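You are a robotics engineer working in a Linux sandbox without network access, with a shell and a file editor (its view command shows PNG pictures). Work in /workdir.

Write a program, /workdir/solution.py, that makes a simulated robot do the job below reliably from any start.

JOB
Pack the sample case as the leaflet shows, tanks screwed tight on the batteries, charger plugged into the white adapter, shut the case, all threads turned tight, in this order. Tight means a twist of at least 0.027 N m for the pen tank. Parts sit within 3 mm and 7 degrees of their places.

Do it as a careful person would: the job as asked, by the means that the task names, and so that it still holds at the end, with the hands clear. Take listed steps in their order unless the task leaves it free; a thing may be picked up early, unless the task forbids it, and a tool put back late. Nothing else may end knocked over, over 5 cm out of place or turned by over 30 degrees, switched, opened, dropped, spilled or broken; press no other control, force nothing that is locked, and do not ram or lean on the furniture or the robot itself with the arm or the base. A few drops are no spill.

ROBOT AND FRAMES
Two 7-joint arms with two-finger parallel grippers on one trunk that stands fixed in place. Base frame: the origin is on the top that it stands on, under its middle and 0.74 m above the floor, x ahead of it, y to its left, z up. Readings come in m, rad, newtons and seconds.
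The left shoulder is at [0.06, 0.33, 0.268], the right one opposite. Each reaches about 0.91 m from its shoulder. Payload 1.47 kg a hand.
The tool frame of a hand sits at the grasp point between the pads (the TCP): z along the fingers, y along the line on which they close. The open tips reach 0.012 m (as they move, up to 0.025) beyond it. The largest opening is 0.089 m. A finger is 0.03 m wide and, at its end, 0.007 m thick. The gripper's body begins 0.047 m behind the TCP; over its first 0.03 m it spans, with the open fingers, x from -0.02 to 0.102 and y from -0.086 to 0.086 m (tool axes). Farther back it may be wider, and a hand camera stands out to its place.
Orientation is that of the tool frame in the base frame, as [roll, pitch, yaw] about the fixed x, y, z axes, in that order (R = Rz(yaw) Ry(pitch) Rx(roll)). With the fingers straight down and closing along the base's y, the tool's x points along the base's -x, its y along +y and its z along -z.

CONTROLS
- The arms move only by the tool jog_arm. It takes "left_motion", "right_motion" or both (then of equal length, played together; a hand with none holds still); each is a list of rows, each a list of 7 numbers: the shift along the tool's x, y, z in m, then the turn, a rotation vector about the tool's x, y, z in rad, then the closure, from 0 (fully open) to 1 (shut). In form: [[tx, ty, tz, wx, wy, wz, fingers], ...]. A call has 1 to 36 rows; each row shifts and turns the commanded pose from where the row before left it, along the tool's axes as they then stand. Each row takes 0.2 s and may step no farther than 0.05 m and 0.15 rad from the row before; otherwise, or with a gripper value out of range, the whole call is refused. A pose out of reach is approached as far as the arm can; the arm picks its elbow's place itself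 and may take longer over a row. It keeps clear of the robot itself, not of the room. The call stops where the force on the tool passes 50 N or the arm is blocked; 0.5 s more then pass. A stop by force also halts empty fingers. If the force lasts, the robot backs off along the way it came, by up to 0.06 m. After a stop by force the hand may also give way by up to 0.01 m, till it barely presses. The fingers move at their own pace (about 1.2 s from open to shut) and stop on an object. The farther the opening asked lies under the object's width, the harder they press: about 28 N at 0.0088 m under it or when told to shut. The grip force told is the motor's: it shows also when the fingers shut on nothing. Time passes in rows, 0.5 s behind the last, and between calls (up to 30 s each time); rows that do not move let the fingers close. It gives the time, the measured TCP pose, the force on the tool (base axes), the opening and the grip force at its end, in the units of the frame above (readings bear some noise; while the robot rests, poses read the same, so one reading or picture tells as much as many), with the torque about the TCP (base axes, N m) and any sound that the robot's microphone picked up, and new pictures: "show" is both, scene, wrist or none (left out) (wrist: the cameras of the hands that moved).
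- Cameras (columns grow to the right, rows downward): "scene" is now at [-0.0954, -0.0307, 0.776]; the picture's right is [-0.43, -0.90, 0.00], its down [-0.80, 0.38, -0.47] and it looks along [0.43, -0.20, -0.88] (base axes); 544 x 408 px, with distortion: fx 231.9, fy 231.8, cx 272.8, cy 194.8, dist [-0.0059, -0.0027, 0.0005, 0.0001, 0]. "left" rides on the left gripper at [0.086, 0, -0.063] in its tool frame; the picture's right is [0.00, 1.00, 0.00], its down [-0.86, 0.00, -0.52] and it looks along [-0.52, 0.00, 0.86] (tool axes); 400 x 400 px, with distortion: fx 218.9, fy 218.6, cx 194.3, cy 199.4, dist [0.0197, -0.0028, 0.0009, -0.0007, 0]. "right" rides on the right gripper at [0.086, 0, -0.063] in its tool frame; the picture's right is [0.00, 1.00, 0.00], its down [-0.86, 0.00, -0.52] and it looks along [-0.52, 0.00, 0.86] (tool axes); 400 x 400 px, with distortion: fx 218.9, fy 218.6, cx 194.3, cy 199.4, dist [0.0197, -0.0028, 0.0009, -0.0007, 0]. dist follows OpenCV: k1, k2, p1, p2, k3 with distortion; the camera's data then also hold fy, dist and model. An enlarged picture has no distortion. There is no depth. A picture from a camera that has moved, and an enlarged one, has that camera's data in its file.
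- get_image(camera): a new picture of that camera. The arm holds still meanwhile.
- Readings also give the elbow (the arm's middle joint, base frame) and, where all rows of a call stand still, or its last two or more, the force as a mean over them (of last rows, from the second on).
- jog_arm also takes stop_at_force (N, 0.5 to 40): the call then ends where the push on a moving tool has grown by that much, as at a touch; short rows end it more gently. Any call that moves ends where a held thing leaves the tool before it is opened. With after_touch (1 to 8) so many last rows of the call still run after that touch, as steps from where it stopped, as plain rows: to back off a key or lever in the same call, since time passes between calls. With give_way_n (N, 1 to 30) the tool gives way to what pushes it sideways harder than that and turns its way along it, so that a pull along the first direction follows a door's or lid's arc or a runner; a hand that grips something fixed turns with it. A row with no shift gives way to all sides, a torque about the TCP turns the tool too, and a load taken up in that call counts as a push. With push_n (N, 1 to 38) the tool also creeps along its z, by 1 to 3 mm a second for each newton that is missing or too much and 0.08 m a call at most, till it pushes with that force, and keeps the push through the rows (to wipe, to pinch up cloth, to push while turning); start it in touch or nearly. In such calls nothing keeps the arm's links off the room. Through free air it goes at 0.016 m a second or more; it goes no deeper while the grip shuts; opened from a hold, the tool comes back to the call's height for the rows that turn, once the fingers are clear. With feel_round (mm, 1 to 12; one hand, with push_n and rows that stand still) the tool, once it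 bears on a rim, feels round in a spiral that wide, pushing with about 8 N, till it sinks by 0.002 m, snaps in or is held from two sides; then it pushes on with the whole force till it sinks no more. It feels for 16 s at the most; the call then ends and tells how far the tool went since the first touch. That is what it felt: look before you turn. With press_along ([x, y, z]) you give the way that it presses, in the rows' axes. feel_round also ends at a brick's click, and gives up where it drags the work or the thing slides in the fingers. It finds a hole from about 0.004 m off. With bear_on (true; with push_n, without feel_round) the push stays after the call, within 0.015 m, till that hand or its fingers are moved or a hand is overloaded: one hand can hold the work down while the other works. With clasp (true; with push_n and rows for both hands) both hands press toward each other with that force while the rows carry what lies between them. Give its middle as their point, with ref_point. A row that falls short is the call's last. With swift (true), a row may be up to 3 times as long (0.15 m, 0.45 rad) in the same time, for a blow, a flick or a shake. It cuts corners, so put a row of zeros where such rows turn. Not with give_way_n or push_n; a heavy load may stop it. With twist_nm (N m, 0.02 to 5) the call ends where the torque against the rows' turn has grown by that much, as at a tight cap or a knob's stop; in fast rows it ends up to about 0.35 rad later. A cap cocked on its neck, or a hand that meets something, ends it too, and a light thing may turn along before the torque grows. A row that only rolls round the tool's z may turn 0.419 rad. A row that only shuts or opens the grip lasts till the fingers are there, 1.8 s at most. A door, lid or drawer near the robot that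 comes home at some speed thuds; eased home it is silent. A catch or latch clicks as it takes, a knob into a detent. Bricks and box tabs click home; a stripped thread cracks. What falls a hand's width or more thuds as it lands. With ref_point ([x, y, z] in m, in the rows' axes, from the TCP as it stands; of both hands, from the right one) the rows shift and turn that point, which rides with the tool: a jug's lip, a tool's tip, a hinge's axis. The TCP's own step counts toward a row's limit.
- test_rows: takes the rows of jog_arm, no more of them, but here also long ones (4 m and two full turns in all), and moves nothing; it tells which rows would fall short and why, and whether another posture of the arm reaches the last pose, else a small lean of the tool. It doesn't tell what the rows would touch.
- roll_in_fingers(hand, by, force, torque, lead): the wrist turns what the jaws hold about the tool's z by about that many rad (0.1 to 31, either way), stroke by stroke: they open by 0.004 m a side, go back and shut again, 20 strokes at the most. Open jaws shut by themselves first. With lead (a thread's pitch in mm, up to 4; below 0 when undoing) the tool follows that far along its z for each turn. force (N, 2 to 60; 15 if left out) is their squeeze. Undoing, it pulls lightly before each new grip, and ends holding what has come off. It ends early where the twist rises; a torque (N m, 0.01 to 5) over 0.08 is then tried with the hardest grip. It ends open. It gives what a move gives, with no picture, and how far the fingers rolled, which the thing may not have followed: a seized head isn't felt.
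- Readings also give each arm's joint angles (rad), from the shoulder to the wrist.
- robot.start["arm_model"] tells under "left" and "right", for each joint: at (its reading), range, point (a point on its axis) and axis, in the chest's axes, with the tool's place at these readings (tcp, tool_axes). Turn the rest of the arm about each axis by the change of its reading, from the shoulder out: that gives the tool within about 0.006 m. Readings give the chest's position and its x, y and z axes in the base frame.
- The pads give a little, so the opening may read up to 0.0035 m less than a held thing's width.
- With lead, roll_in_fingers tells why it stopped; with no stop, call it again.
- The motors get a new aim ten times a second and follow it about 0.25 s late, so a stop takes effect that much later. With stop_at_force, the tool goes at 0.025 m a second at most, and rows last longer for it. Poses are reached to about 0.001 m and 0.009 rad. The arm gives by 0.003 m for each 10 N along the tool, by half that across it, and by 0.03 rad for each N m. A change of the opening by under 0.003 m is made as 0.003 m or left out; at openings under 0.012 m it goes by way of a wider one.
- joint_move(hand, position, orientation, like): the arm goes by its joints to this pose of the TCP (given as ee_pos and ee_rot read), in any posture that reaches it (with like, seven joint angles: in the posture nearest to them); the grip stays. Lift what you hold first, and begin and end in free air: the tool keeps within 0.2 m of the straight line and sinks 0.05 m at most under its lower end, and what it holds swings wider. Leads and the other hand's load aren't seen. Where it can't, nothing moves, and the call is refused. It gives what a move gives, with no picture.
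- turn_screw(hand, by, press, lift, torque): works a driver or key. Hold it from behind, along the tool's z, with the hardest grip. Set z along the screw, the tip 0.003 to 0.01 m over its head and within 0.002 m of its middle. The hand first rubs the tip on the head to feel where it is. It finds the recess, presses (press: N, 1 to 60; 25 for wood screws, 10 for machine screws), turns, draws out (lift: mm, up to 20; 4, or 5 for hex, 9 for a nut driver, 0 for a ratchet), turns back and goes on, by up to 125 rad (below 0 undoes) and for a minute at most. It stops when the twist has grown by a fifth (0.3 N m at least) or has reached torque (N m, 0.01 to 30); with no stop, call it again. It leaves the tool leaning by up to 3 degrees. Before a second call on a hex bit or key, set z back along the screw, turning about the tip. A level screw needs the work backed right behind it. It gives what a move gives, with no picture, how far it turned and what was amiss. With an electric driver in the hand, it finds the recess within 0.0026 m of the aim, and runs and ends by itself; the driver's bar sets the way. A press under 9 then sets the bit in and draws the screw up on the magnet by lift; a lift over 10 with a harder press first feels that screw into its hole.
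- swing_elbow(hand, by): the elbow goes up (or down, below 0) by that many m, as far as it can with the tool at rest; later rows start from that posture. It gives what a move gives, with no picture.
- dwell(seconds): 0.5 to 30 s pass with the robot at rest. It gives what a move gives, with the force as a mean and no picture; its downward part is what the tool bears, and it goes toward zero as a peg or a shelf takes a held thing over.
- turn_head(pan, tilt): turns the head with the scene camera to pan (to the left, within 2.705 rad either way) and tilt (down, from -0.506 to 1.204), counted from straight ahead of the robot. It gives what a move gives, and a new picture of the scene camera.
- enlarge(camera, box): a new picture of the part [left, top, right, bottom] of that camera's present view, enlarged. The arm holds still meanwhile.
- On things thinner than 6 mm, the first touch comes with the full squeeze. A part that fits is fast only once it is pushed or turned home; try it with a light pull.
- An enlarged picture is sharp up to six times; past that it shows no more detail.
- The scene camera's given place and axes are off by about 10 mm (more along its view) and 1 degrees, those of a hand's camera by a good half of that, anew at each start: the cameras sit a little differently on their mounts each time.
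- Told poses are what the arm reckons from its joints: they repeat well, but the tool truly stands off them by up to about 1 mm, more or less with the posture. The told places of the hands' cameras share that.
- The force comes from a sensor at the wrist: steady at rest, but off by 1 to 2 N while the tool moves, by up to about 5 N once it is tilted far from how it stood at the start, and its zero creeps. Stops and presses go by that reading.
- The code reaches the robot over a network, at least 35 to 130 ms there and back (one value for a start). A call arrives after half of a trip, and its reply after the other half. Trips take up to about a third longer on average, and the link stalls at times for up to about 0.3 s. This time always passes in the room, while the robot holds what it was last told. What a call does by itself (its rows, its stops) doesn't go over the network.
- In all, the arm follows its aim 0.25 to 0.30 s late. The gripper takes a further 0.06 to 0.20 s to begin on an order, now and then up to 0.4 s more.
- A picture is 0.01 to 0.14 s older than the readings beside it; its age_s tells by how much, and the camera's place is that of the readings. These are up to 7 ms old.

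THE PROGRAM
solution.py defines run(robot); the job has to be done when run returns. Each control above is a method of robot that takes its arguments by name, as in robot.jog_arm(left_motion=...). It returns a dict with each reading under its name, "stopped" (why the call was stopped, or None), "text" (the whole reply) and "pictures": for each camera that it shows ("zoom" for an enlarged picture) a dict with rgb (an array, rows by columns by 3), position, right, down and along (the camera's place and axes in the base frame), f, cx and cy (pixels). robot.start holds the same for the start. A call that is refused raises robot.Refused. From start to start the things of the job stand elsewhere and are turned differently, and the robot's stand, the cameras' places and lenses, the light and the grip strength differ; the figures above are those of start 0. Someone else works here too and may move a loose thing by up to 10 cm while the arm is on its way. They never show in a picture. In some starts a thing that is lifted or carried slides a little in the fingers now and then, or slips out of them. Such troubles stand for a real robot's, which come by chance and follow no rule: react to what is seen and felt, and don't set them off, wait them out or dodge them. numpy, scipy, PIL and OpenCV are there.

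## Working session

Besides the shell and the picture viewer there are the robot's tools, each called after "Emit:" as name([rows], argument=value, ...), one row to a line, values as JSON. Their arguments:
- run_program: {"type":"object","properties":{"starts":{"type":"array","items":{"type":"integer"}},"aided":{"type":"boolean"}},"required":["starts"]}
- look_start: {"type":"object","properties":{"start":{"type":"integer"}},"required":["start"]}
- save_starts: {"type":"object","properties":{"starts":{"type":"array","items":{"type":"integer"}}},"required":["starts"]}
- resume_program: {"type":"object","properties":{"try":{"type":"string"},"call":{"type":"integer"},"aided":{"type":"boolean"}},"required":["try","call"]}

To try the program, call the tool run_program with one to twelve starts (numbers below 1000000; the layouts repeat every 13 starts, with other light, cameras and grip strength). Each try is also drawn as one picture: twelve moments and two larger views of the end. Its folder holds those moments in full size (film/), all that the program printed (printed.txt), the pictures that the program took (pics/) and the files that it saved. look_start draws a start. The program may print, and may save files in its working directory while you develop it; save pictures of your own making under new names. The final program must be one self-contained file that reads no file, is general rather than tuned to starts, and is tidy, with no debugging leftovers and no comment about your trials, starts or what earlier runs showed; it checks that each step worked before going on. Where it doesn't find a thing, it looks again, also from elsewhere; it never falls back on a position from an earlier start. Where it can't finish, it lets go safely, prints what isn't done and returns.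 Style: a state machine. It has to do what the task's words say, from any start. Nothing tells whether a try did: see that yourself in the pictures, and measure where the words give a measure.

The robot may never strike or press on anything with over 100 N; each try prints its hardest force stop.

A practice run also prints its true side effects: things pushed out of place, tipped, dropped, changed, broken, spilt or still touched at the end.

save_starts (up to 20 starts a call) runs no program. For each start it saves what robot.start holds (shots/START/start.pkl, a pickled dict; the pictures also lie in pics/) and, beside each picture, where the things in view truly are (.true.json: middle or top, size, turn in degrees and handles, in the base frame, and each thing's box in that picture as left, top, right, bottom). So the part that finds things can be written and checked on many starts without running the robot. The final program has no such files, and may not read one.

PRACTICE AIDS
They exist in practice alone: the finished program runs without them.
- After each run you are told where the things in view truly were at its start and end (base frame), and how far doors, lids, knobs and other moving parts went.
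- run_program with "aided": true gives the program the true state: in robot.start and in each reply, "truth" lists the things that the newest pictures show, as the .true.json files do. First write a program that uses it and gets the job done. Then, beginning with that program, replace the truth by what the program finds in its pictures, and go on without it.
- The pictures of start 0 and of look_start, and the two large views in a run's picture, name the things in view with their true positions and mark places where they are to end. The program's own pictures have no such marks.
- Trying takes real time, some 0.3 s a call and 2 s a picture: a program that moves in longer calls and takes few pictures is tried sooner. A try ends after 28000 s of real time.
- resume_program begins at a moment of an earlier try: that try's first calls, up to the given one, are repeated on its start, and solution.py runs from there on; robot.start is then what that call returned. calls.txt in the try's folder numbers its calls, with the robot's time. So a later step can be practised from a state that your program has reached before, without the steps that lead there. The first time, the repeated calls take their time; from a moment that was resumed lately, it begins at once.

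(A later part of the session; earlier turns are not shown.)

```bash
cd /workdir; cat src/c_shapes.py src/d_vision.py src/e_models.py
```

```text
# ---------------------------------------------------------------- shapes

SIDES = np.arange(24) * 2 * np.pi / 24


def ring(half_y, half_z=None, corner=None):
    """A rounded rectangle or a circle, as its reach (mm) toward each of the SIDES."""
    half_z = half_y if half_z is None else half_z
    corner = min(half_y, half_z) if corner is None else corner
    return (half_y - corner) * np.abs(np.cos(SIDES)) + (half_z - corner) * np.abs(np.sin(SIDES)) + corner


def along(corners, spacing, closed=False):
    """Evenly spaced points of a polygon, and its direction at each."""
    corners = np.vstack([corners, corners[:1]]) if closed else np.asarray(corners, float)
    legs = np.diff(corners, axis=0)
    ends = np.cumsum(np.linalg.norm(legs, axis=1))
    count = int(ends[-1] / spacing + 0.5)
    run = (np.arange(count) + 0.5) * ends[-1] / max(count, 1)
    leg = np.searchsorted(ends, run)
    return corners[leg + 1] - unit(legs)[leg] * (ends[leg] - run)[:, None], unit(legs)[leg]


class Shape:
    """Coloured convex solids, each lofted between two sections along x: (colour, x0, section0, x1, section1) in mm."""

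    def __init__(self, solids):
        self.solids = solids
        self.colours = np.array([solid[0] for solid in solids] + ["outside"])
        half = (SIDES[1] - SIDES[0]) / 2
        planes, corners = [], []
        for _, x0, section0, x1, section1 in solids:
            slope = (section1 - section0) / (x1 - x0)
            sides = np.c_[-slope, np.cos(SIDES), np.sin(SIDES), (section0 - slope * x0) * MM]
            planes.append(np.vstack([sides, (-1, 0, 0, -x0 * MM), (1, 0, 0, x1 * MM)]))
            corners.append([np.c_[np.full(len(SIDES), x),
                                  (np.roll(reach, -1) * -np.sin(SIDES) + reach * np.sin(SIDES + 2 * half)),
                                  (np.roll(reach, -1) * np.cos(SIDES) - reach * np.cos(SIDES + 2 * half))]
                            * (MM, MM / np.sin(2 * half), MM / np.sin(2 * half))
                            for x, reach in ((x0, section0), (x1, section1))])
        self.planes, self.corners = np.array(planes), np.array(corners)
        self.low, self.high = self.corners.min((0, 1, 2)), self.corners.max((0, 1, 2))
        self.middle, self.size = (self.low + self.high) / 2, self.high - self.low

    def __add__(self, other):
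        return Shape(self.solids + other.solids)

    def cast(self, eye, points):
        """Along the sight lines from the eye to the points: how far the shape is, and which solid (-1: none)."""
        room = (self.planes[..., 3] - self.planes[..., :3] @ eye).astype(np.float32)[..., None]
        rate = (self.planes[..., :3] @ unit(points - eye).T + 1e-9).astype(np.float32)
        depth = room / rate
        enter, leave = np.where(rate < 0, depth, 0).max(1), np.where(rate > 0, depth, np.inf).min(1)
        enter = np.where(enter < leave, enter, np.inf)
        return enter.min(0), np.where(np.isfinite(enter.min(0)), enter.argmin(0), -1)

    def outline(self, eye, spacing=1.2 * MM):
        """The colour borders that the eye sees: points, directions across them, and the colours on both sides."""
        lines = []
        for solid, (planes, (first, last)) in enumerate(zip(self.planes, self.corners)):
            facing = planes[:len(SIDES), :3] @ eye > planes[:len(SIDES), 3]
            pieces = [along(first, spacing, True), along(last, spacing, True)]
            pieces += [along([first[k], last[k]], spacing) for k in np.nonzero(facing != np.roll(facing, -1))[0]]
            lines += [(points, tangents, np.full(len(points), solid)) for points, tangents in pieces]
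        points, tangents, own = (np.concatenate(column) for column in zip(*lines))
        across = unit(np.cross(tangents, points - eye))
        depth, solid = (a.reshape(2, -1) for a in self.cast(eye, np.vstack([points - 0.15 * MM * across,
                                                                           points + 0.15 * MM * across])))
        open_view = (solid == own) | (depth > np.linalg.norm(points - eye, axis=1) - 0.5 * MM)
        colours = self.colours[solid]
        keep = (solid == own).any(0) & open_view.all(0) & (colours[0] != colours[1])
        return points[keep], across[keep], colours[:, keep]

    def balls(self):
        """Balls along x that enclose the shape."""
        radius = np.linalg.norm(self.corners[..., 1:], axis=-1).max()
        count = int(self.size[0] / radius) + 1
        return np.array([(x, 0, 0, radius) for x in self.low[0] + (np.arange(count) + 0.5) * self.size[0] / count])


def turned(*stations):
    """A round shape from (x, radius, colour up to the next station) in mm."""
    return Shape([(colour, x0, ring(r0), x1, ring(r1))
                  for (x0, r0, colour), (x1, r1, _) in zip(stations, stations[1:]) if x1 > x0])


def block(colour, x0, x1, half_y, half_z, corner):
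    """A box with rounded edges."""
    steps = [(corner * (1 - np.cos(angle)), corner * (1 - np.sin(angle))) for angle in (12 * DEG, 45 * DEG, 78 * DEG)]
    stations = [(x0 + x, cut) for x, cut in steps] + [(x1 - x, cut) for x, cut in steps[::-1]]
    stations = [(x, ring(half_y - cut, half_z - cut, corner - cut)) for x, cut in stations]
    return Shape([(colour, *first, *last) for first, last in zip(stations, stations[1:])])


def battery_shape(colour):
    return turned((-82.1, 6, colour), (-81.1, 7, "metal"), (-78.2, 7, colour), (-6.05, 7, "metal"), (-0.5, 7, "metal"),
                  (0, 6.5, None))


def bottle_shape(colour):
    return turned((0, 8.05, "cream"), (1.45, 9.5, "cream"), (4.15, 9.5, colour), (36.15, 9.5, "cream"),
                  (39.6, 9.5, "cream"), (42.1, 7.3, colour), (59.5, 7.3, colour), (62.1, 4.9, None))


TANK = turned((-4.65, 2, "metal"), (-3.75, 2.9, "metal"), (0, 2.9, None), (0, 6.3, "metal"), (0.75, 7.05, "metal"),
              (9.1, 7.05, "blue"), (41.1, 7.05, "metal"), (45.6, 7.05, "metal"), (47.15, 5.5, None),
              (47.15, 4.5, "black"), (61.5, 4.5, "black"), (62.15, 3.85, None))
CAR_ADAPTER = turned((0, 10.8, "black"), (1.65, 12.45, "black"), (5.25, 12.45, "orange"), (8, 12.45, "black"),
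                     (19.1, 12.45, "black"), (20.1, 11.45, None), (20.1, 9.5, "black"), (52.2, 9.5, "black"),
                     (55.3, 6.8, None), (55.3, 2.4, "metal"), (57.5, 2.4, "metal"), (58, 1.9, None))
CHARGER = (block("black", -33.65, 0, 9.9, 6.9, 2.5) + turned((-34.05, 5.55, "metal"), (-33, 5.55, None))
           + turned((-34.1, 3.35, "black"), (-33, 3.35, None))
           + Shape([("white", -0.1, ring(6.05, 2.3, 0), 9.1, ring(6.05, 2.3, 0)),
                    ("white", 9.1, ring(6.05, 2.3, 0), 9.9, ring(5.45, 1.7, 0))]))
ADAPTER = block("white", 0, 40, 15, 12, 1.2)
TIN = turned((0, 15.5, "orange"), (0.5, 16, "orange"), (18.8, 16, "orange"), (19.85, 14.9, None))
COIL = (turned((0, 6, "outside"), (8, 6, None), (9.7, 7.2, "metal"), (9.8, 7.2, None), (9.8, 6.47, "metal"),
               (19.1, 6.47, None), (19.1, 6.65, "navy"), (20.6, 6.65, None), (20.6, 6.47, "metal"), (21.1, 6.47, "metal"),
               (22, 5.55, None)) + turned((21, 2.53, "black"), (22.05, 2.53, None)))


def finger_boxes(opening):
    """The two fingers' plates and backings in the tool frame: middle and half sizes."""
    tip = finger_tip(opening)
    return [((0, sign * (opening / 2 + y), tip - z), half) for sign in (1, -1)
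            for y, z, half in ((0.0035, 0.03, (0.016, 0.0035, 0.03)), (0.012, 0.043, (0.008, 0.006, 0.035)))]


def hidden_by_fingers(tool, opening, eye, points, margin=0.8 * MM):
    """Which sight lines pass through a finger, or close by one, be it before the point or behind it."""
    eye, points = apply(inv(tool), eye), apply(inv(tool), points)
    rate = points - eye + 1e-12
    hidden = np.zeros(len(points), bool)
    for middle, half in finger_boxes(opening):
        a, b = (np.subtract(middle, half) - margin - eye) / rate, (np.add(middle, half) + margin - eye) / rate
        hidden |= np.minimum(a, b).max(1) < np.maximum(a, b).min(1)
    return hidden


# ---------------------------------------------------------------- vision

class Picture:
    """An undistorted picture with its camera's pose (x right, y down, z along the view)."""

    def __init__(self, shot, pose):
        self.pose, self.eye = pose, pose[:3, 3]
        self.focal, self.centre = shot["f"], np.array([shot["cx"], shot["cy"]])
        self.size = np.array(shot["rgb"].shape[1::-1])
        self.tones = np.log(cv2.GaussianBlur(shot["rgb"].astype(np.float32), (0, 0), 0.8) + 12)

    def pixels(self, points):
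        local = (points - self.eye) @ self.pose[:3, :3]
        return self.centre + self.focal * local[..., :2] / np.maximum(local[..., 2:], 0.01)

    def shows(self, pixels, border=2):
        return ((pixels > border) & (pixels < self.size - 1 - border)).all(-1)

    def on_level(self, pixels, height):
        """Where the sight lines of the pixels meet a level plane."""
        rays = np.c_[(pixels - self.centre) / self.focal, np.ones(len(pixels))] @ self.pose[:3, :3].T
        return self.eye + rays * (height - self.eye[2]) / np.minimum(rays[:, 2:], -1e-3)

    def sample(self, image, pixels):
        pixels = pixels.astype(np.float32)
        return cv2.remap(image, pixels[..., 0], pixels[..., 1], cv2.INTER_LINEAR, borderMode=cv2.BORDER_REPLICATE)

    def edges(self, points, across, brighter, reach):
        """For each outline point the strongest edge near it: its pixel, its normal and a weight.

        brighter is +1 or -1 where the picture is known to get brighter or darker across the outline, else 0.
        """
        pixels = self.pixels(points)
        tangent = unit(self.pixels(points + 0.1 * MM * np.cross(unit(points - self.eye), across)) - pixels)
        normal = np.c_[tangent[:, 1], -tangent[:, 0]]
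        normal *= np.sign(((self.pixels(points + 0.1 * MM * across) - pixels) * normal).sum(1, keepdims=True))
        steps = np.arange(-reach - 2, reach + 2.01, 0.5)
        lines = pixels[:, None] + steps[:, None] * normal[:, None]
        profile = np.mean([self.sample(self.tones, lines + side * tangent[:, None]) for side in (-1.5, 0, 1.5)], 0)
        profile = np.exp(profile) / np.exp(profile.mean(1, keepdims=True))
        slope, steps = profile[:, 2:] - profile[:, :-2], steps[1:-1]
        strength = np.linalg.norm(slope, axis=2) * (slope.sum(2) * brighter[:, None] >= 0)
        before, here, after = strength[:, :-2], strength[:, 1:-1], strength[:, 2:]
        merit = np.sqrt(here) * (here >= before) * (here > after) * np.exp(-(steps[1:-1] / reach) ** 2)
        best = np.arange(len(points)), merit.argmax(1)
        a, b, c = before[best], here[best], after[best]
        found = steps[1:-1][best[1]] + 0.25 * (a - c) / np.minimum(a - 2 * b + c, -1e-9)
        weight = np.clip(b / 0.08 - 0.25, 0, 1) * (merit[best] > 0) * self.shows(pixels, 3)
        return pixels + np.clip(found, -reach - 1, reach + 1)[:, None] * normal, normal, weight


def fit(views, pose, spread, reach, axes=np.eye(3), prior=None, pivot=(0, 0, 0)):
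    """Lay a model's outline on the edges of pictures; gives the pose and the share of the outline that was found.

    views holds (picture, outline) pairs, where outline(picture, pose) gives the points, their directions across
    and the brighter side in the model's frame. spread tells how far the pose may lie from the prior (three
    shifts along the axes, three turns about the model's pivot), and reach how far off edges are sought at first.
    """
    prior = pose if prior is None else prior
    scale = np.kron(np.eye(2), axes.T) / np.array(spread)[:, None]
    stiffness, share, to_pivot = scale.T @ scale, 0.0, shift(*pivot)
    for stage, shrink in enumerate((1, 0.7, 0.45, 0.3, 0.2, 0.12)):
        if stage % 2 == 0:
            outlines = [outline(picture, pose) for picture, outline in views]
        matches = []
        for (picture, _), (points, across, brighter) in zip(views, outlines):
            if len(points) < 8:
                return prior, 0.0
            density = picture.focal / np.linalg.norm(apply(pose, points.mean(0)) - picture.eye)
            near = max(2.0, shrink * reach * density)
            found = picture.edges(apply(pose, points), across @ pose[:3, :3].T, brighter, near)
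            matches.append((picture, points, *found, near, max(0.3, 0.06 * MM * density)))
        for _ in range(3):
            normal_matrix, agreeing = stiffness.copy(), []
            gradient = stiffness @ offset(prior @ to_pivot, pose @ to_pivot)
            for picture, points, pixels, normal, weight, near, noise in matches:
                placed = apply(pose, points)
                local = (placed - picture.eye) @ picture.pose[:3, :3]
                misfit = ((picture.pixels(placed) - pixels) * normal).sum(1)
                effect = np.c_[normal, -(normal * local[:, :2]).sum(1) / local[:, 2]] @ picture.pose[:3, :3].T
                effect *= picture.focal / local[:, 2:]
                effect = np.c_[effect, np.cross(placed - apply(pose, pivot), effect)]
                trust = weight / (1 + (misfit / max(2 * noise, near / 3)) ** 2) ** 2 * 40 / len(points) / noise ** 2
                normal_matrix += effect.T @ (effect * trust[:, None])
                gradient += effect.T @ (trust * misfit)
                agreeing.append((weight > 0) & (np.abs(misfit) < 3 * noise))
            pose = nudge(pose @ to_pivot, -np.linalg.solve(normal_matrix, gradient)) @ inv(to_pivot)
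            share = np.concatenate(agreeing).mean()
    return pose, share


def shape_outline(shape, hidden=None):
    """The outline function of a part; hidden(eye, points) tells which points other things hide."""
    def outline(picture, pose):
        points, across, colours = shape.outline(apply(inv(pose), picture.eye))
        shade = 1.0 * np.isin(colours, ("white", "cream")) - np.isin(colours, ("black", "navy"))
        placed = apply(pose, points)
        keep = picture.shows(picture.pixels(placed), 3)
        if hidden:
            keep &= ~hidden(picture.eye, placed)
        return points[keep], across[keep], np.sign(shade[1] - shade[0])[keep]
    return outline


def search(score, poses, moves, keep=8):
    """The best poses by a score: the given ones are ranked, then the best are improved by ever smaller moves."""
    mixes = np.array(list(itertools.product((0, -1, 1), repeat=len(moves)))) @ np.array(moves)
    values = np.concatenate([score(poses[k:k + 4000]) for k in range(0, len(poses), 4000)])
    poses = poses[np.argsort(-values)[:keep]]
    for size in (1, 0.5, 0.5, 0.25):
        tries = np.repeat(poses[:, None], len(mixes), 1)
        tries[..., :3, :3] = Rotation.from_rotvec(size * mixes[:, 3:]).as_matrix() @ tries[..., :3, :3]
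        tries[..., :3, 3] += size * mixes[:, :3]
        values = score(tries.reshape(-1, 4, 4)).reshape(len(poses), -1)
        poses, values = tries[np.arange(len(poses)), values.argmax(1)], values.max(1)
    order = np.argsort(-values)
    return poses[order], values[order]


def lattice(pose, moves, counts):
    """The pose nudged by all whole multiples of the moves, up to counts either way."""
    mixes = np.array(list(itertools.product(*[range(-count, count + 1) for count in counts]))) @ np.array(moves)
    poses = np.tile(pose, (len(mixes), 1, 1))
    poses[:, :3, :3] = Rotation.from_rotvec(mixes[:, 3:]).as_matrix() @ pose[:3, :3]
    poses[:, :3, 3] += mixes[:, :3]
    return poses


def contrast_score(picture, points, across, brighter, width):
    """A score of poses: how far the picture gets brighter and darker across an outline as it should."""
    grey = picture.tones.mean(2)

    def score(poses):
        inner, outer = (picture.sample(grey, picture.pixels(apply(poses, points + side * width * across)))
                        for side in (-1, 1))
        return np.clip((outer - inner) * brighter, -0.3, 0.3).mean(1) / 0.3
    return score


# ---------------------------------------------------------------- the fingers and the case as the cameras see them

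# Straight edges of a finger (mm): from and to (x, y beyond the pad's face, z beyond the tip), and the way out.
FINGER_EDGES = [((16.05, 6.98, -14), (16.05, 6.98, -5), (1, 1, 0)), ((15.17, 2.8, -1.8), (15.17, 6.2, -1.8), (1, 0, 1)),
                ((-11, 0.06, -1.57), (10, 0.06, -1.57), (0, -1, 1)),
                ((-14.56, 0.06, -30), (-14.56, 0.06, -6), (-1, -1, 0)),
                ((7.99, 13.96, -27), (7.99, 13.96, -14), (1, 1, 0))]

FOAM_TOP = 0.026
HINGE_X = -0.0895
BOTTLE_ROWS = (13.55, -24.45, -62.5, -100.5)
PEN_ROWS = (63.55, 31.55)
COIL_ROWS = (107.55, 81.55, 55.55)
# Openings in the foam (mm; x toward the case's front, y to its left): x0, x1, y0, y1, or x, y and radius.
POCKETS = ([(x - 7.72, x + 7.72, -113.4, 32.4) for x in PEN_ROWS]
           + [(12.5, 80.5, -66.5, -38.5), (14.35, 40.75, 88.75, 110.35), (17.05, 38.05, 50.7, 88.75),
              (3.55, 51.55, 60.55, 82.55), (-33.75, 0.3, 46.85, 68.3), (-75.25, -33.75, 41.9, 73.3),
              (-39.5, -17.5, -119.6, 34.55)]
           + [(-50.9, -7.7, y - 10.25, y + 10.25) for y in BOTTLE_ROWS]
           + [(-71.25, -50.9, y - 8, y + 8) for y in BOTTLE_ROWS])
ROUND_POCKETS = [(63.5, y, 6.67) for y in COIL_ROWS] + [(-50.5, 100.6, 16.7)]


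def finger_outline(opening):
    pieces = []
    for (start, end, out), sign in itertools.product(FINGER_EDGES, (1, -1)):
        points, tangents = along((np.array([start, end]) * MM + (0, opening / 2, finger_tip(opening))) * (1, sign, 1), MM)
        pieces.append((points, tangents, np.tile(np.multiply(out, (1, sign, 1)), (len(points), 1))))
    points, tangents, out = (np.concatenate(column) for column in zip(*pieces))

    def outline(picture, pose):
        across = unit(np.cross(tangents, points - apply(inv(pose), picture.eye)))
        keep = picture.shows(picture.pixels(apply(pose, points)))
        return points[keep], across[keep], np.sign((across * out).sum(1))[keep]
    return outline


def in_pockets(points, grown=0.0):
    """In how many of the foam's openings each point of the case lies."""
    x, y = points[..., 0] / MM, points[..., 1] / MM
    return (sum((x > x0 - grown) & (x < x1 + grown) & (y > y0 - grown) & (y < y1 + grown) for x0, x1, y0, y1 in POCKETS)
            + sum(np.hypot(x - cx, y - cy) < radius + grown for cx, cy, radius in ROUND_POCKETS))


def pocket_rims():
    """Points on the rims of the openings, and the way from each onto the foam."""
    rims = [along(np.array([(x0, y0, 0), (x1, y0, 0), (x1, y1, 0), (x0, y1, 0)]) * MM, 2.5 * MM, True)
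            for x0, x1, y0, y1 in POCKETS]
    rims += [along(np.c_[x + radius * np.cos(SIDES), y + radius * np.sin(SIDES), 0 * SIDES] * MM, 2 * MM, True)
             for x, y, radius in ROUND_POCKETS]
    points, tangents = (np.concatenate(column) for column in zip(*rims))
    out = np.cross(tangents, UP)
    keep = np.all([(in_pockets(points + MM * (out + side * tangents)) == 0)
                   & (in_pockets(points + MM * (side * tangents - out)) > 0) for side in (-1.2, 1.2)], 0)
    border, way = along(np.array([(-85.4, -122.4, 0), (84.5, -122.4, 0), (84.5, 121.6, 0), (-85.4, 121.6, 0)]) * MM, 4 * MM)
    return np.vstack([points[keep], border]), np.vstack([out[keep], np.cross(UP, way)])


RIM_POINTS, RIM_OUT = pocket_rims()


def case_outline(hidden):
    def outline(picture, pose):
        placed = apply(pose, RIM_POINTS)
        keep = picture.shows(picture.pixels(placed), 3) & ~hidden(picture.eye, placed)
        return RIM_POINTS[keep], RIM_OUT[keep], np.ones(keep.sum())
    return outline
```

```bash
cd /workdir; cat src/f_parts.py src/g_hand.py
```

```text
# ---------------------------------------------------------------- the parts

UPRIGHT = turn(y=-90 * DEG)


def placed_at(x, y, z, yaw):
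    """A pose from millimetres and degrees."""
    return shift(x * MM, y * MM, z * MM) @ turn(z=yaw * DEG)


@dataclass
class Grip:
    """A pose of the tool in a part's frame, and the width between the pads there."""
    pose: np.ndarray
    width: float


def grips(width, *ways, base=np.eye(4)):
    """Grips from above on something that lies along x, each with the camera toward either end.

    A way is (place of the finger's middle along x, depth of its lowest point under the axis, lean of the hand's top
    toward +x) in mm and degrees. The camera sees the part best from the side that the hand leans away from.
    """
    found = []
    for flip in (1, -1):
        for place, depth, lean in ways:
            side, lean = flip * (1 if lean <= 0 else -1), lean * DEG
            height = 4 + 12 * abs(np.sin(lean)) - 4 * np.cos(lean) - depth
            pose = shift(place * MM, 0, height * MM) @ pointing_down(np.pi * (side < 0), lean * side)
            found.append(Grip(base @ pose @ shift(z=-finger_tip(width * MM)), width * MM))
    return found


def top_grips(width, height, ways, headings):
    """Grips on an upright round part, the fingers' lowest point at this height."""
    return [grip for way in ways for yaw in headings
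            for grip in grips(width, way, base=shift(height * MM) @ inv(UPRIGHT) @ turn(z=yaw * DEG))[:1]]


@dataclass(eq=False)
class Part:
    """A thing to pack: its seat in the case's frame, and where it was last seen."""
    name: str
    shape: Shape
    grips: list
    seat: np.ndarray = None
    is_round: bool = True
    pose: np.ndarray = None
    packed: bool = False


def make_parts():
    battery = grips(14, (-15.5, 6, -25), (-14, 7, -35), (-33.5, 4.5, 25), (-34, 6, 35))
    bottle = grips(19, (28.5, 5, -30), (28, 4, -25), (29.5, 6, -35), (30.5, 6, -45))
    parts = [Part(f"{colour} battery", battery_shape(colour), battery, placed_at(x, -31, -0.75, 90))
             for colour, x in zip(("white", "purple"), PEN_ROWS)]
    parts += [Part(f"tank {number}", TANK, grips(14, (27.5, 6, -25), (27, 6, -35), (10.5, 5, 20))) for number in (1, 2)]
    parts += [Part("car adapter", CAR_ADAPTER, grips(19.6, (45.5, 5, -25), (46.5, 5, -35)), placed_at(27.55, 109.55, 1.7, -90)),
              Part("adapter", ADAPTER, grips(30, (18, 0, -55), (18, 0, -60)), placed_at(-34.5, 57.6, 0.6, 180), False),
              Part("charger", CHARGER, grips(20, (-9, 4, -45), (-10, 4, -52)), placed_at(-34.5, 57.6, 0.6, 180), False)]
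    parts += [Part(f"{colour} bottle", bottle_shape(colour), bottle, placed_at(-8.5, y, -0.2, 180))
              for colour, y in zip(("red", "yellow", "green", "brown"), BOTTLE_ROWS)]
    parts += [Part("tin", TIN, top_grips(31.6, 8.5, [(6, 0, -15), (6, 0, -25)], (180, 90, -90, 0)),
                   placed_at(-50.5, 100.6, -6.7, 0) @ UPRIGHT)]
    parts += [Part(f"coil {number}", COIL, top_grips(13, 11, [(0, 0, 0)], (90, -90)), placed_at(63.5, y, -7.7, 0) @ UPRIGHT)
              for number, y in enumerate(COIL_ROWS, 1)]
    return {part.name: part for part in parts}


# ---------------------------------------------------------------- one hand

class Hand:
    """An arm with its gripper and camera, and the part that it holds."""

    def __init__(self, cell, side):
        self.cell, self.side = cell, side
        self.arm = Arm(cell.readings, side)
        view = cell.readings["pictures"][side]
        self.mount = inv(self.tool) @ frame(view["position"], view["right"], view["along"])
        self.focal, self.centre, self.width = view["f"], np.array([view["cx"], view["cy"]]), len(view["rgb"])
        self.aim, self.closure = self.tool, 0.0
        self.part = self.hold = None

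    def read(self, name):
        return np.array(self.cell.readings[f"{self.side}_{name}"], float)

    @property
    def tool(self):
        pose = shift(*self.read("ee_pos"))
        pose[:3, :3] = Rotation.from_euler("xyz", self.read("ee_rot")).as_matrix()
        return pose

    @property
    def opening(self):
        return float(self.read("grip_width"))

    @property
    def held(self):
        return self.tool @ self.hold

    @property
    def other(self):
        return self.cell.hands["left" if self.side == "right" else "right"]

    def load(self, shape=None, hold=None):
        """Balls round a held shape (by default the part now held), in the tool frame."""
        if shape is None and self.part is None:
            return np.zeros((0, 4))
        balls = (shape or self.part.shape).balls()
        return np.c_[apply(self.hold if hold is None else hold, balls[:, :3]), balls[:, 3]]

    def balls(self, joints=None, opening=None):
        riders = np.vstack([BODY_BALLS * MM, finger_balls(opening or self.opening), self.load()])
        return self.arm.balls(self.read("joint angles") if joints is None else joints, riders)

    def planner(self, opening=None, load=None, others=None):
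        return Planner(self.arm, self.read("joint angles"), opening or self.opening,
                       self.load() if load is None else load, self.cell.obstacles(), others or self.other.balls())

    def act(self, control, **arguments):
        """A control that moves this arm; gives why it stopped early, if it did."""
        reply = self.cell.call(control, **arguments)
        short = [text for name, text in reply.items() if "out of reach" in name]
        if reply["stopped"] or short:
            self.aim = self.tool
        if short:
            raise Trouble(f"the {self.side} hand is out of reach: {short[0]}")
        return reply["stopped"]

    def jog(self, rows, **options):
        return self.act("jog_arm", **{f"{self.side}_motion": [[*map(float, row), self.closure] for row in rows]}, **options)

    def glide(self, goal, speed=0.12, **options):
        """A straight move; gives why it stopped early, if it did."""
        start, change = self.aim, offset(self.aim, goal)
        count = int(max(np.linalg.norm(change[:3]) / (0.2 * speed), np.linalg.norm(change[3:]) / 0.12)) + 1
        poses = [nudge(start, change * step / count) for step in range(count + 1)]
        rows = [offset(np.eye(4), inv(before) @ after) for before, after in zip(poses, poses[1:])]
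        self.aim = goal
        for first in range(0, count, 36):
            stopped = self.jog(rows[first:first + 36], **options)
            if stopped:
                return stopped
        return None

    def move(self, goal, speed=0.12):
        """A straight move through free air."""
        stopped = self.glide(goal, speed)
        if stopped:
            raise Trouble(f"the {self.side} hand was stopped: {stopped}")

    def settle(self, goal, point, tolerance=0.3 * MM):
        """A straight move, corrected until a point of the tool lies across the vertical where it should."""
        self.move(goal)
        for attempt in range(6):
            error = apply(goal, point) - apply(self.tool, point)
            if np.linalg.norm(error * (1, 1, 0.5)) < tolerance * (1 + 0.15 * attempt):
                break
            self.move(shift(*0.7 * error) @ self.aim)

    def travel(self, goal, joints):
        """Go to a pose in a chosen posture, round everything that is in the way."""
        path = self.planner().route(joints)
        if path is None:
            raise Trouble(f"no free way for the {self.side} hand")
        stops = []
        for start, end in zip([self.read("joint angles")] + path, path):
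            stops += list(np.linspace(start, end, int(np.abs((end - start) * (1, 1, 1, 1, 1, 1, 0.5)).max() / 0.7) + 2)[1:])
        for stop in stops:
            pose = goal if stop is stops[-1] else self.arm.tool(stop)
            angles = Rotation.from_matrix(pose[:3, :3]).as_euler("xyz")
            stopped = self.act("joint_move", hand=self.side, position=pose[:3, 3].tolist(), orientation=angles.tolist(),
                               like=stop.tolist())
            if stopped:
                raise Trouble(f"the {self.side} hand was stopped: {stopped}")
            self.aim = pose

    def reach(self, choices):
        """Go to the first pose of the first choice whose further poses can then be reached in straight moves."""
        for poses in choices:
            planner = self.planner()
            for _, joints in planner.postures(poses, WORK_MARGIN)[:3]:
                if planner.route(joints) is not None:
                    self.travel(poses[0], joints)
                    return poses
        raise Trouble(f"the {self.side} hand finds no free posture")

    def open_to(self, opening):
        self.closure = float(np.clip(1 - opening / FULL_OPENING, 0, 1))
        self.jog([np.zeros(6)])

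    def viewing(self, point, distance, yaw, slant=0.0):
        """The pose from which the camera looks at a point, slanted from the vertical toward the heading yaw."""
        camera = shift(*point) @ turn(z=yaw) @ turn(y=slant) @ frame(distance * UP, (0, -1, 0), -UP)
        return camera @ inv(self.mount)

    def look(self, points=None, margin=0.0):
        """An enlarged picture of the points with a margin round them, or the whole view."""
        camera, low, size = self.tool @ self.mount, np.zeros(2), self.width
        if points is not None:
            local = apply(inv(camera), points)
            local[:, 2] = np.maximum(local[:, 2], 0.03)
            pixels = np.clip(self.centre + self.focal * local[:, :2] / local[:, 2:], 0, self.width)
            size = np.ptp(pixels, axis=0).max() + 2 * margin * self.focal / local[:, 2].mean()
            size = int(np.clip(size, self.width / 6 + 1, self.width))
            low = np.clip((pixels.min(0) + pixels.max(0) - size) / 2, 0, self.width - size)
        left, top = map(int, low)
        shot = self.cell.call("enlarge", camera=self.side, box=[left, top, left + size, top + size])["pictures"]["zoom"]
        return Picture(shot, self.tool @ self.mount)

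    def calibrate(self):
        """Find how the camera really sits, from the edges of its own fingers, shut and open."""
        nominal, tool, views = self.mount, np.eye(4), []
        for opening, sides, margin in ((0.014, [(1, -1)], 0.02), (FULL_OPENING, [(1,), (-1,)], 0.008)):
            self.open_to(opening)
            for signs in sides:
                corners = [(x, sign * (self.opening / 2 + y), finger_tip(self.opening) - z)
                           for sign in signs for x in (-0.016, 0.016) for y in (0, 0.012) for z in (0, 0.025)]
                picture = self.look(apply(self.tool, corners), margin)
                picture.pose, picture.eye = nominal, nominal[:3, 3]
                views.append((picture, finger_outline(self.opening)))
            if len(views) == 1:
                moves = np.eye(6)[:3] * 2 * MM
                score = contrast_score(picture, *views[0][1](picture, tool), 1.2 * MM)
                tool = search(score, lattice(tool, moves, (10, 10, 10)), moves)[0][0]
            tool, share = fit(views, tool, [10 * MM] * 3 + [0.008] * 3, 1.5 * MM, prior=np.eye(4))
            if share < 0.7:
                self.mount = nominal
                raise Trouble(f"the {self.side} camera does not make out its fingers")
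            self.mount = inv(tool) @ nominal

    def hides(self, eye, points):
        return hidden_by_fingers(self.tool, self.opening, eye, points)
```

```bash
cd /workdir; cat src/h_cell.py src/i_pens.py
```

```text
# ---------------------------------------------------------------- the work cell

HOVER = 0.035
PLAY = 0.004
PARKING = {"left": (0.41, 0.24, 0.16), "right": (0.38, -0.74, 0.16)}


class Cell:
    """The robot, its hands and what is known of the case and the parts."""

    def __init__(self, robot):
        self.robot, self.readings = robot, dict(robot.start)
        self.hands = {side: Hand(self, side) for side in ("left", "right")}
        self.parts = make_parts()
        self.case, self.lid_angle = None, 98 * DEG

    def call(self, control, **arguments):
        try:
            reply = getattr(self.robot, control)(**arguments)
        except self.robot.Refused as refusal:
            raise Trouble(f"{control} was refused: {refusal}") from refusal
        self.readings.update(reply)
        return reply

    def lid(self, angle):
        """The lid's frame: from the hinge, x along it and z out through its top."""
        return self.case @ shift(HINGE_X) @ turn(y=-angle)

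    def obstacles(self):
        if self.case is None:
            return ROOM + [(shift(0.2, -0.24, 0.1), (0.1, 0.18, 0.112))]
        return ROOM + [(self.lid(self.lid_angle) @ shift(0.09, 0, 0.011), (0.093, 0.126, 0.014))]

    def park(self, hand):
        place = np.array(PARKING[hand.side])
        if np.linalg.norm(hand.tool[:3, 3] - place) > 0.05:
            hand.reach([shift(*place) @ pointing_down(yaw * DEG)] for yaw in (0, -30, 30))

    def hidden_by_parts(self, eye, points):
        """Which sight lines pass through or close by a packed or a held part."""
        things = [(part.shape, self.case @ part.seat) for part in self.parts.values() if part.packed]
        things += [(hand.part.shape, hand.tool @ hand.hold) for hand in self.hands.values() if hand.part]
        rays, hidden = unit(points - eye), np.zeros(len(points), bool)
        for shape, pose in things:
            balls = shape.balls()
            gaps = np.linalg.norm(np.cross(rays[:, None], apply(pose, balls[:, :3]) - eye), axis=-1) - balls[:, 3]
            hidden |= gaps.min(1) < 2 * MM
        return hidden

    def measure_case(self, hand, picture):
        outline = case_outline(lambda eye, points: self.hidden_by_parts(eye, points)
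                               | hidden_by_fingers(hand.tool, hand.opening, eye, points, 3 * MM))
        level = shift(*self.case[:2, 3], FOAM_TOP) @ turn(z=heading(self.case[:3, 0]))
        moves = np.eye(6)[[0, 1, 5]] * [[2 * MM], [2 * MM], [DEG]]
        start = search(contrast_score(picture, *outline(picture, level), 1.5 * MM), lattice(level, moves, (5, 5, 3)), moves)[0][0]
        case, share = fit([(picture, outline)], start, [0.01, 0.01, 0.001, 0.003, 0.003, 0.1], 2 * MM)
        if share < 0.6:
            raise Trouble("the case is not where it was")
        self.case = case

    def measure_resting(self, hand, picture, part):
        outline = shape_outline(part.shape, hand.hides)
        pose, share = fit([(picture, outline)], part.pose, [3 * MM, 3 * MM, 0.4 * MM, 0.01, 0.01, 0.05], 2.5 * MM,
                          pivot=part.shape.middle)
        part.pose = pose

    def measure_held(self, hand, picture):
        part, tool = hand.part, hand.tool
        outline = shape_outline(part.shape, hand.hides)
        pose, share = fit([(picture, outline)], tool @ hand.hold, [MM, 0.3 * MM, 0.5 * MM, 0.005, 0.02, 0.005], 2 * MM,
                          tool[:3, :3], pivot=apply(inv(hand.hold), (0, 0, 0.02)))
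        hand.hold = inv(tool) @ pose

    def corners(self, part, pose):
        return apply(pose, part.shape.corners.reshape(-1, 3))

    def choose(self, part, sides):
        options = []
        for rank, grip in enumerate(part.grips):
            for side in sides:
                hand = self.hands[side]
                far = np.array([[9.0, 9, 9]]), np.zeros(1)
                total = 0.1 * rank
                for pose, load in ((part.pose, None), (self.case @ part.seat, hand.load(part.shape, inv(grip.pose)))):
                    tool = pose @ grip.pose
                    found = hand.planner(grip.width + 2 * PLAY, load, far).postures([raised(tool, HOVER), tool], WORK_MARGIN)
                    total += found[0][0] if found else np.inf
                options.append((total, hand, grip))
            if min(option[0] for option in options) < 2.2 + 0.3 * rank:
                break
        total, hand, grip = min(options, key=lambda option: option[0])
        if np.isinf(total):
            raise Trouble(f"no grip suits the {part.name}")
        return hand, grip

    def pick(self, hand, part, grip):
        hand.open_to(grip.width + 0.03)
        tool = part.pose @ grip.pose
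        hand.reach([[raised(tool, HOVER)]])
        self.measure_resting(hand, hand.look(self.corners(part, part.pose), 0.012), part)
        hand.open_to(grip.width + 2 * PLAY)
        tool = part.pose @ grip.pose
        hand.settle(raised(tool, 0.008), (0, 0, 0.02), 0.6 * MM)
        if hand.glide(raised(hand.aim, -0.008), stop_at_force=6):
            raise Trouble(f"the fingers met something beside the {part.name}")
        hand.open_to(0)
        hand.part, hand.hold = part, inv(hand.tool) @ part.pose
        hand.hold[1, 3] = inv(grip.pose)[1, 3]
        hand.look(self.corners(part, part.pose), 0.008)
        hand.move(raised(hand.aim, HOVER), 0.06)

    def place(self, hand):
        part = hand.part
        tool = self.case @ part.seat @ inv(hand.hold)
        hand.reach([[raised(tool, HOVER), tool]])
        picture = hand.look(np.vstack([self.corners(part, hand.tool @ hand.hold), self.corners(part, self.case @ part.seat)]), 0.03)
        self.measure_case(hand, picture)
        self.measure_held(hand, picture)
        tool = self.case @ part.seat @ inv(hand.hold)
        middle = apply(hand.hold, part.shape.middle)
        height = FOAM_TOP - self.corners(part, self.case @ part.seat)[:, 2].min() + 1.5 * MM
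        hand.settle(raised(tool, height), middle)
        hand.glide(raised(hand.aim, -height - MM), 0.015, stop_at_force=4)
        self.note("seat error", (apply(hand.tool, middle) - apply(tool, middle)) / MM, hand.read("wrist_force"))
        hand.open_to(hand.opening + 0.006)
        hand.part, part.packed, part.pose = None, True, self.case @ part.seat
        hand.move(raised(hand.aim, HOVER), 0.06)
        hand.open_to(0.06)
        hand.look(self.corners(part, part.pose), 0.02)


# ---------------------------------------------------------------- screwing a tank on a battery

MEETINGS = [shift(x, y, 0.1) @ turn(z=90 * DEG) @ turn(y=-35 * DEG) for x, y in ((0.34, 0.0), (0.37, 0.0), (0.38, -0.1))]
# The left hand on a tank's mouthpiece, its z along the tank and its camera to one side.
END_GRIP = shift(0.0487 + finger_tip(0.009)) @ frame((0, 0, 0), (0, 1, 0), (-1, 0, 0))
CAMERA_SWEEP = np.array([(0.093 * np.cos(angle), 0.093 * np.sin(angle), -0.075, 0.021) for angle in SIDES[::3]])
NO_BALLS = np.full((1, 3), 9.0), np.zeros(1)


def aligned(pose, like):
    """The pose of a round part, rolled about its axis to agree with another."""
    return frame(pose[:3, 3], pose[:3, 0], like[:3, 2])


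class PenShop:
    """The right hand holds a battery, the left hand screws a tank on it."""

    def __init__(self, cell):
        self.cell, self.left, self.right = cell, cell.hands["left"], cell.hands["right"]

    def present(self):
        """The right hand brings its part to where the left hand can work on it along its axis."""
        self.right.reach([meeting @ inv(self.right.hold)] for meeting in MEETINGS)
        self.cell.measure_held(self.right, self.right.look(self.cell.corners(self.right.part, self.right.held), 0.012))

    def line_up(self, goal, standoff):
        poses = [goal @ shift(z=-standoff), goal, goal @ turn(z=1.5), goal @ turn(z=3)]
        found = self.left.planner(load=CAMERA_SWEEP).postures(poses, 4 * MM)
        if not found:
            raise Trouble("the left hand does not get behind the tank")
        self.left.travel(poses[0], found[0][1])

    def sight(self, hand, picture, shape, pose):
        """A held part's pose as one camera sees it."""
        outline = shape_outline(shape, lambda eye, points: self.left.hides(eye, points) | self.right.hides(eye, points))
        return fit([(picture, outline)], pose, [1.5 * MM] * 3 + [0.015] * 3, 2.5 * MM, pivot=shape.middle)

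    def hand_over(self):
        """The left hand takes the tank from the right one by its mouthpiece."""
        left, right, tank = self.left, self.right, self.right.part
        self.present()
        left.open_to(0.04)
        self.line_up(right.held @ END_GRIP, 0.03)
        left.move(right.held @ END_GRIP @ shift(z=-0.005))
        pose, share = self.sight(left, left.look(self.cell.corners(tank, right.held), 0.008), TANK, right.held)
        pose = aligned(pose, right.held)
        left.open_to(0.017)
        left.settle(pose @ END_GRIP, apply(inv(END_GRIP), (0.05, 0, 0)))
        left.open_to(0)
        self.cell.note("left grip", left.opening / MM, left.read("wrist_force"), right.read("wrist_force"))
        left.part, left.hold, right.part = tank, inv(left.tool) @ pose, None
        left.hold[1, 3] = 0
        right.open_to(0.03)
        right.move(right.aim @ shift(z=-0.04))
        self.cell.measure_held(left, left.look(self.cell.corners(tank, left.held), 0.008))
        self.cell.note("hold", offset(inv(END_GRIP), aligned(left.hold, inv(END_GRIP))) * 1000)

    def misfit(self):
        """The nudge about its shoulder that would set the tank squarely on the battery, as both cameras see it."""
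        left, right = self.left, self.right
        axis, weights, sums = right.held[:3, 0], np.zeros((6, 6)), np.zeros(6)
        span = np.vstack([apply(right.held, [(-0.03, 0, 0)]), self.cell.corners(left.part, left.held)])
        for hand in (left, right):
            picture = hand.look(span, 0.008)
            (battery, first), (tank, second) = (self.sight(hand, picture, holder.part.shape, holder.held) for holder in (right, left))
            sideways = unit(np.cross(axis, tank[:3, 3] - picture.eye))
            weight = np.eye(6)
            weight[:3, :3] += 30 * np.outer(sideways, sideways)
            weight[3:, 3:] += 30 * np.outer(np.cross(axis, sideways), np.cross(axis, sideways))
            change = np.r_[battery[:3, 3] - tank[:3, 3], np.cross(tank[:3, 0], battery[:3, 0])]
            self.cell.note("sees", hand.side, change[:3] @ right.held[:3, :3] / MM, change[3:] @ right.held[:3, :3] / DEG)
            weights, sums = weights + weight, sums + weight @ change
        return np.linalg.solve(weights, sums)

    def screw(self):
        left, right = self.left, self.right
        self.present()
        tool = right.held @ END_GRIP
        self.line_up(tool, 0.03)
        left.settle(aligned(right.held, left.held) @ shift(0.008) @ inv(left.hold), left.hold[:3, 3])
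        joined = nudge(left.held, self.misfit())
        left.settle(joined @ shift(0.006) @ inv(left.hold), left.hold[:3, 3])
        self.misfit()
        gap = lambda: offset(joined, left.held)[:3] @ joined[:3, :3] / MM
        left.glide(left.aim @ shift(z=0.006), 0.006, stop_at_force=3)
        self.cell.note("touch", gap(), left.read("wrist_force"))
        self.misfit()
        left.jog([(0, 0, 0, 0, 0, 0.15)] * 20, push_n=4)
        left.aim = left.tool
        self.cell.note("turned", gap(), left.read("wrist_force"), left.read("ft_torque"), self.cell.readings["text"][:300])
        left.move(left.aim @ turn(z=0))
        self.misfit()
        for _ in range(2):
            reply = self.cell.call("roll_in_fingers", hand="left", by=12.0, force=15, torque=0.05, lead=0.7)
            self.cell.note("rolled", gap(), left.read("joint angles")[6], reply["text"][:400], [k for k in reply if k not in self.cell.robot.start])
            right.look(apply(joined, [(-0.015, 0, 0), (0.015, 0, 0)]), 0.008)
```

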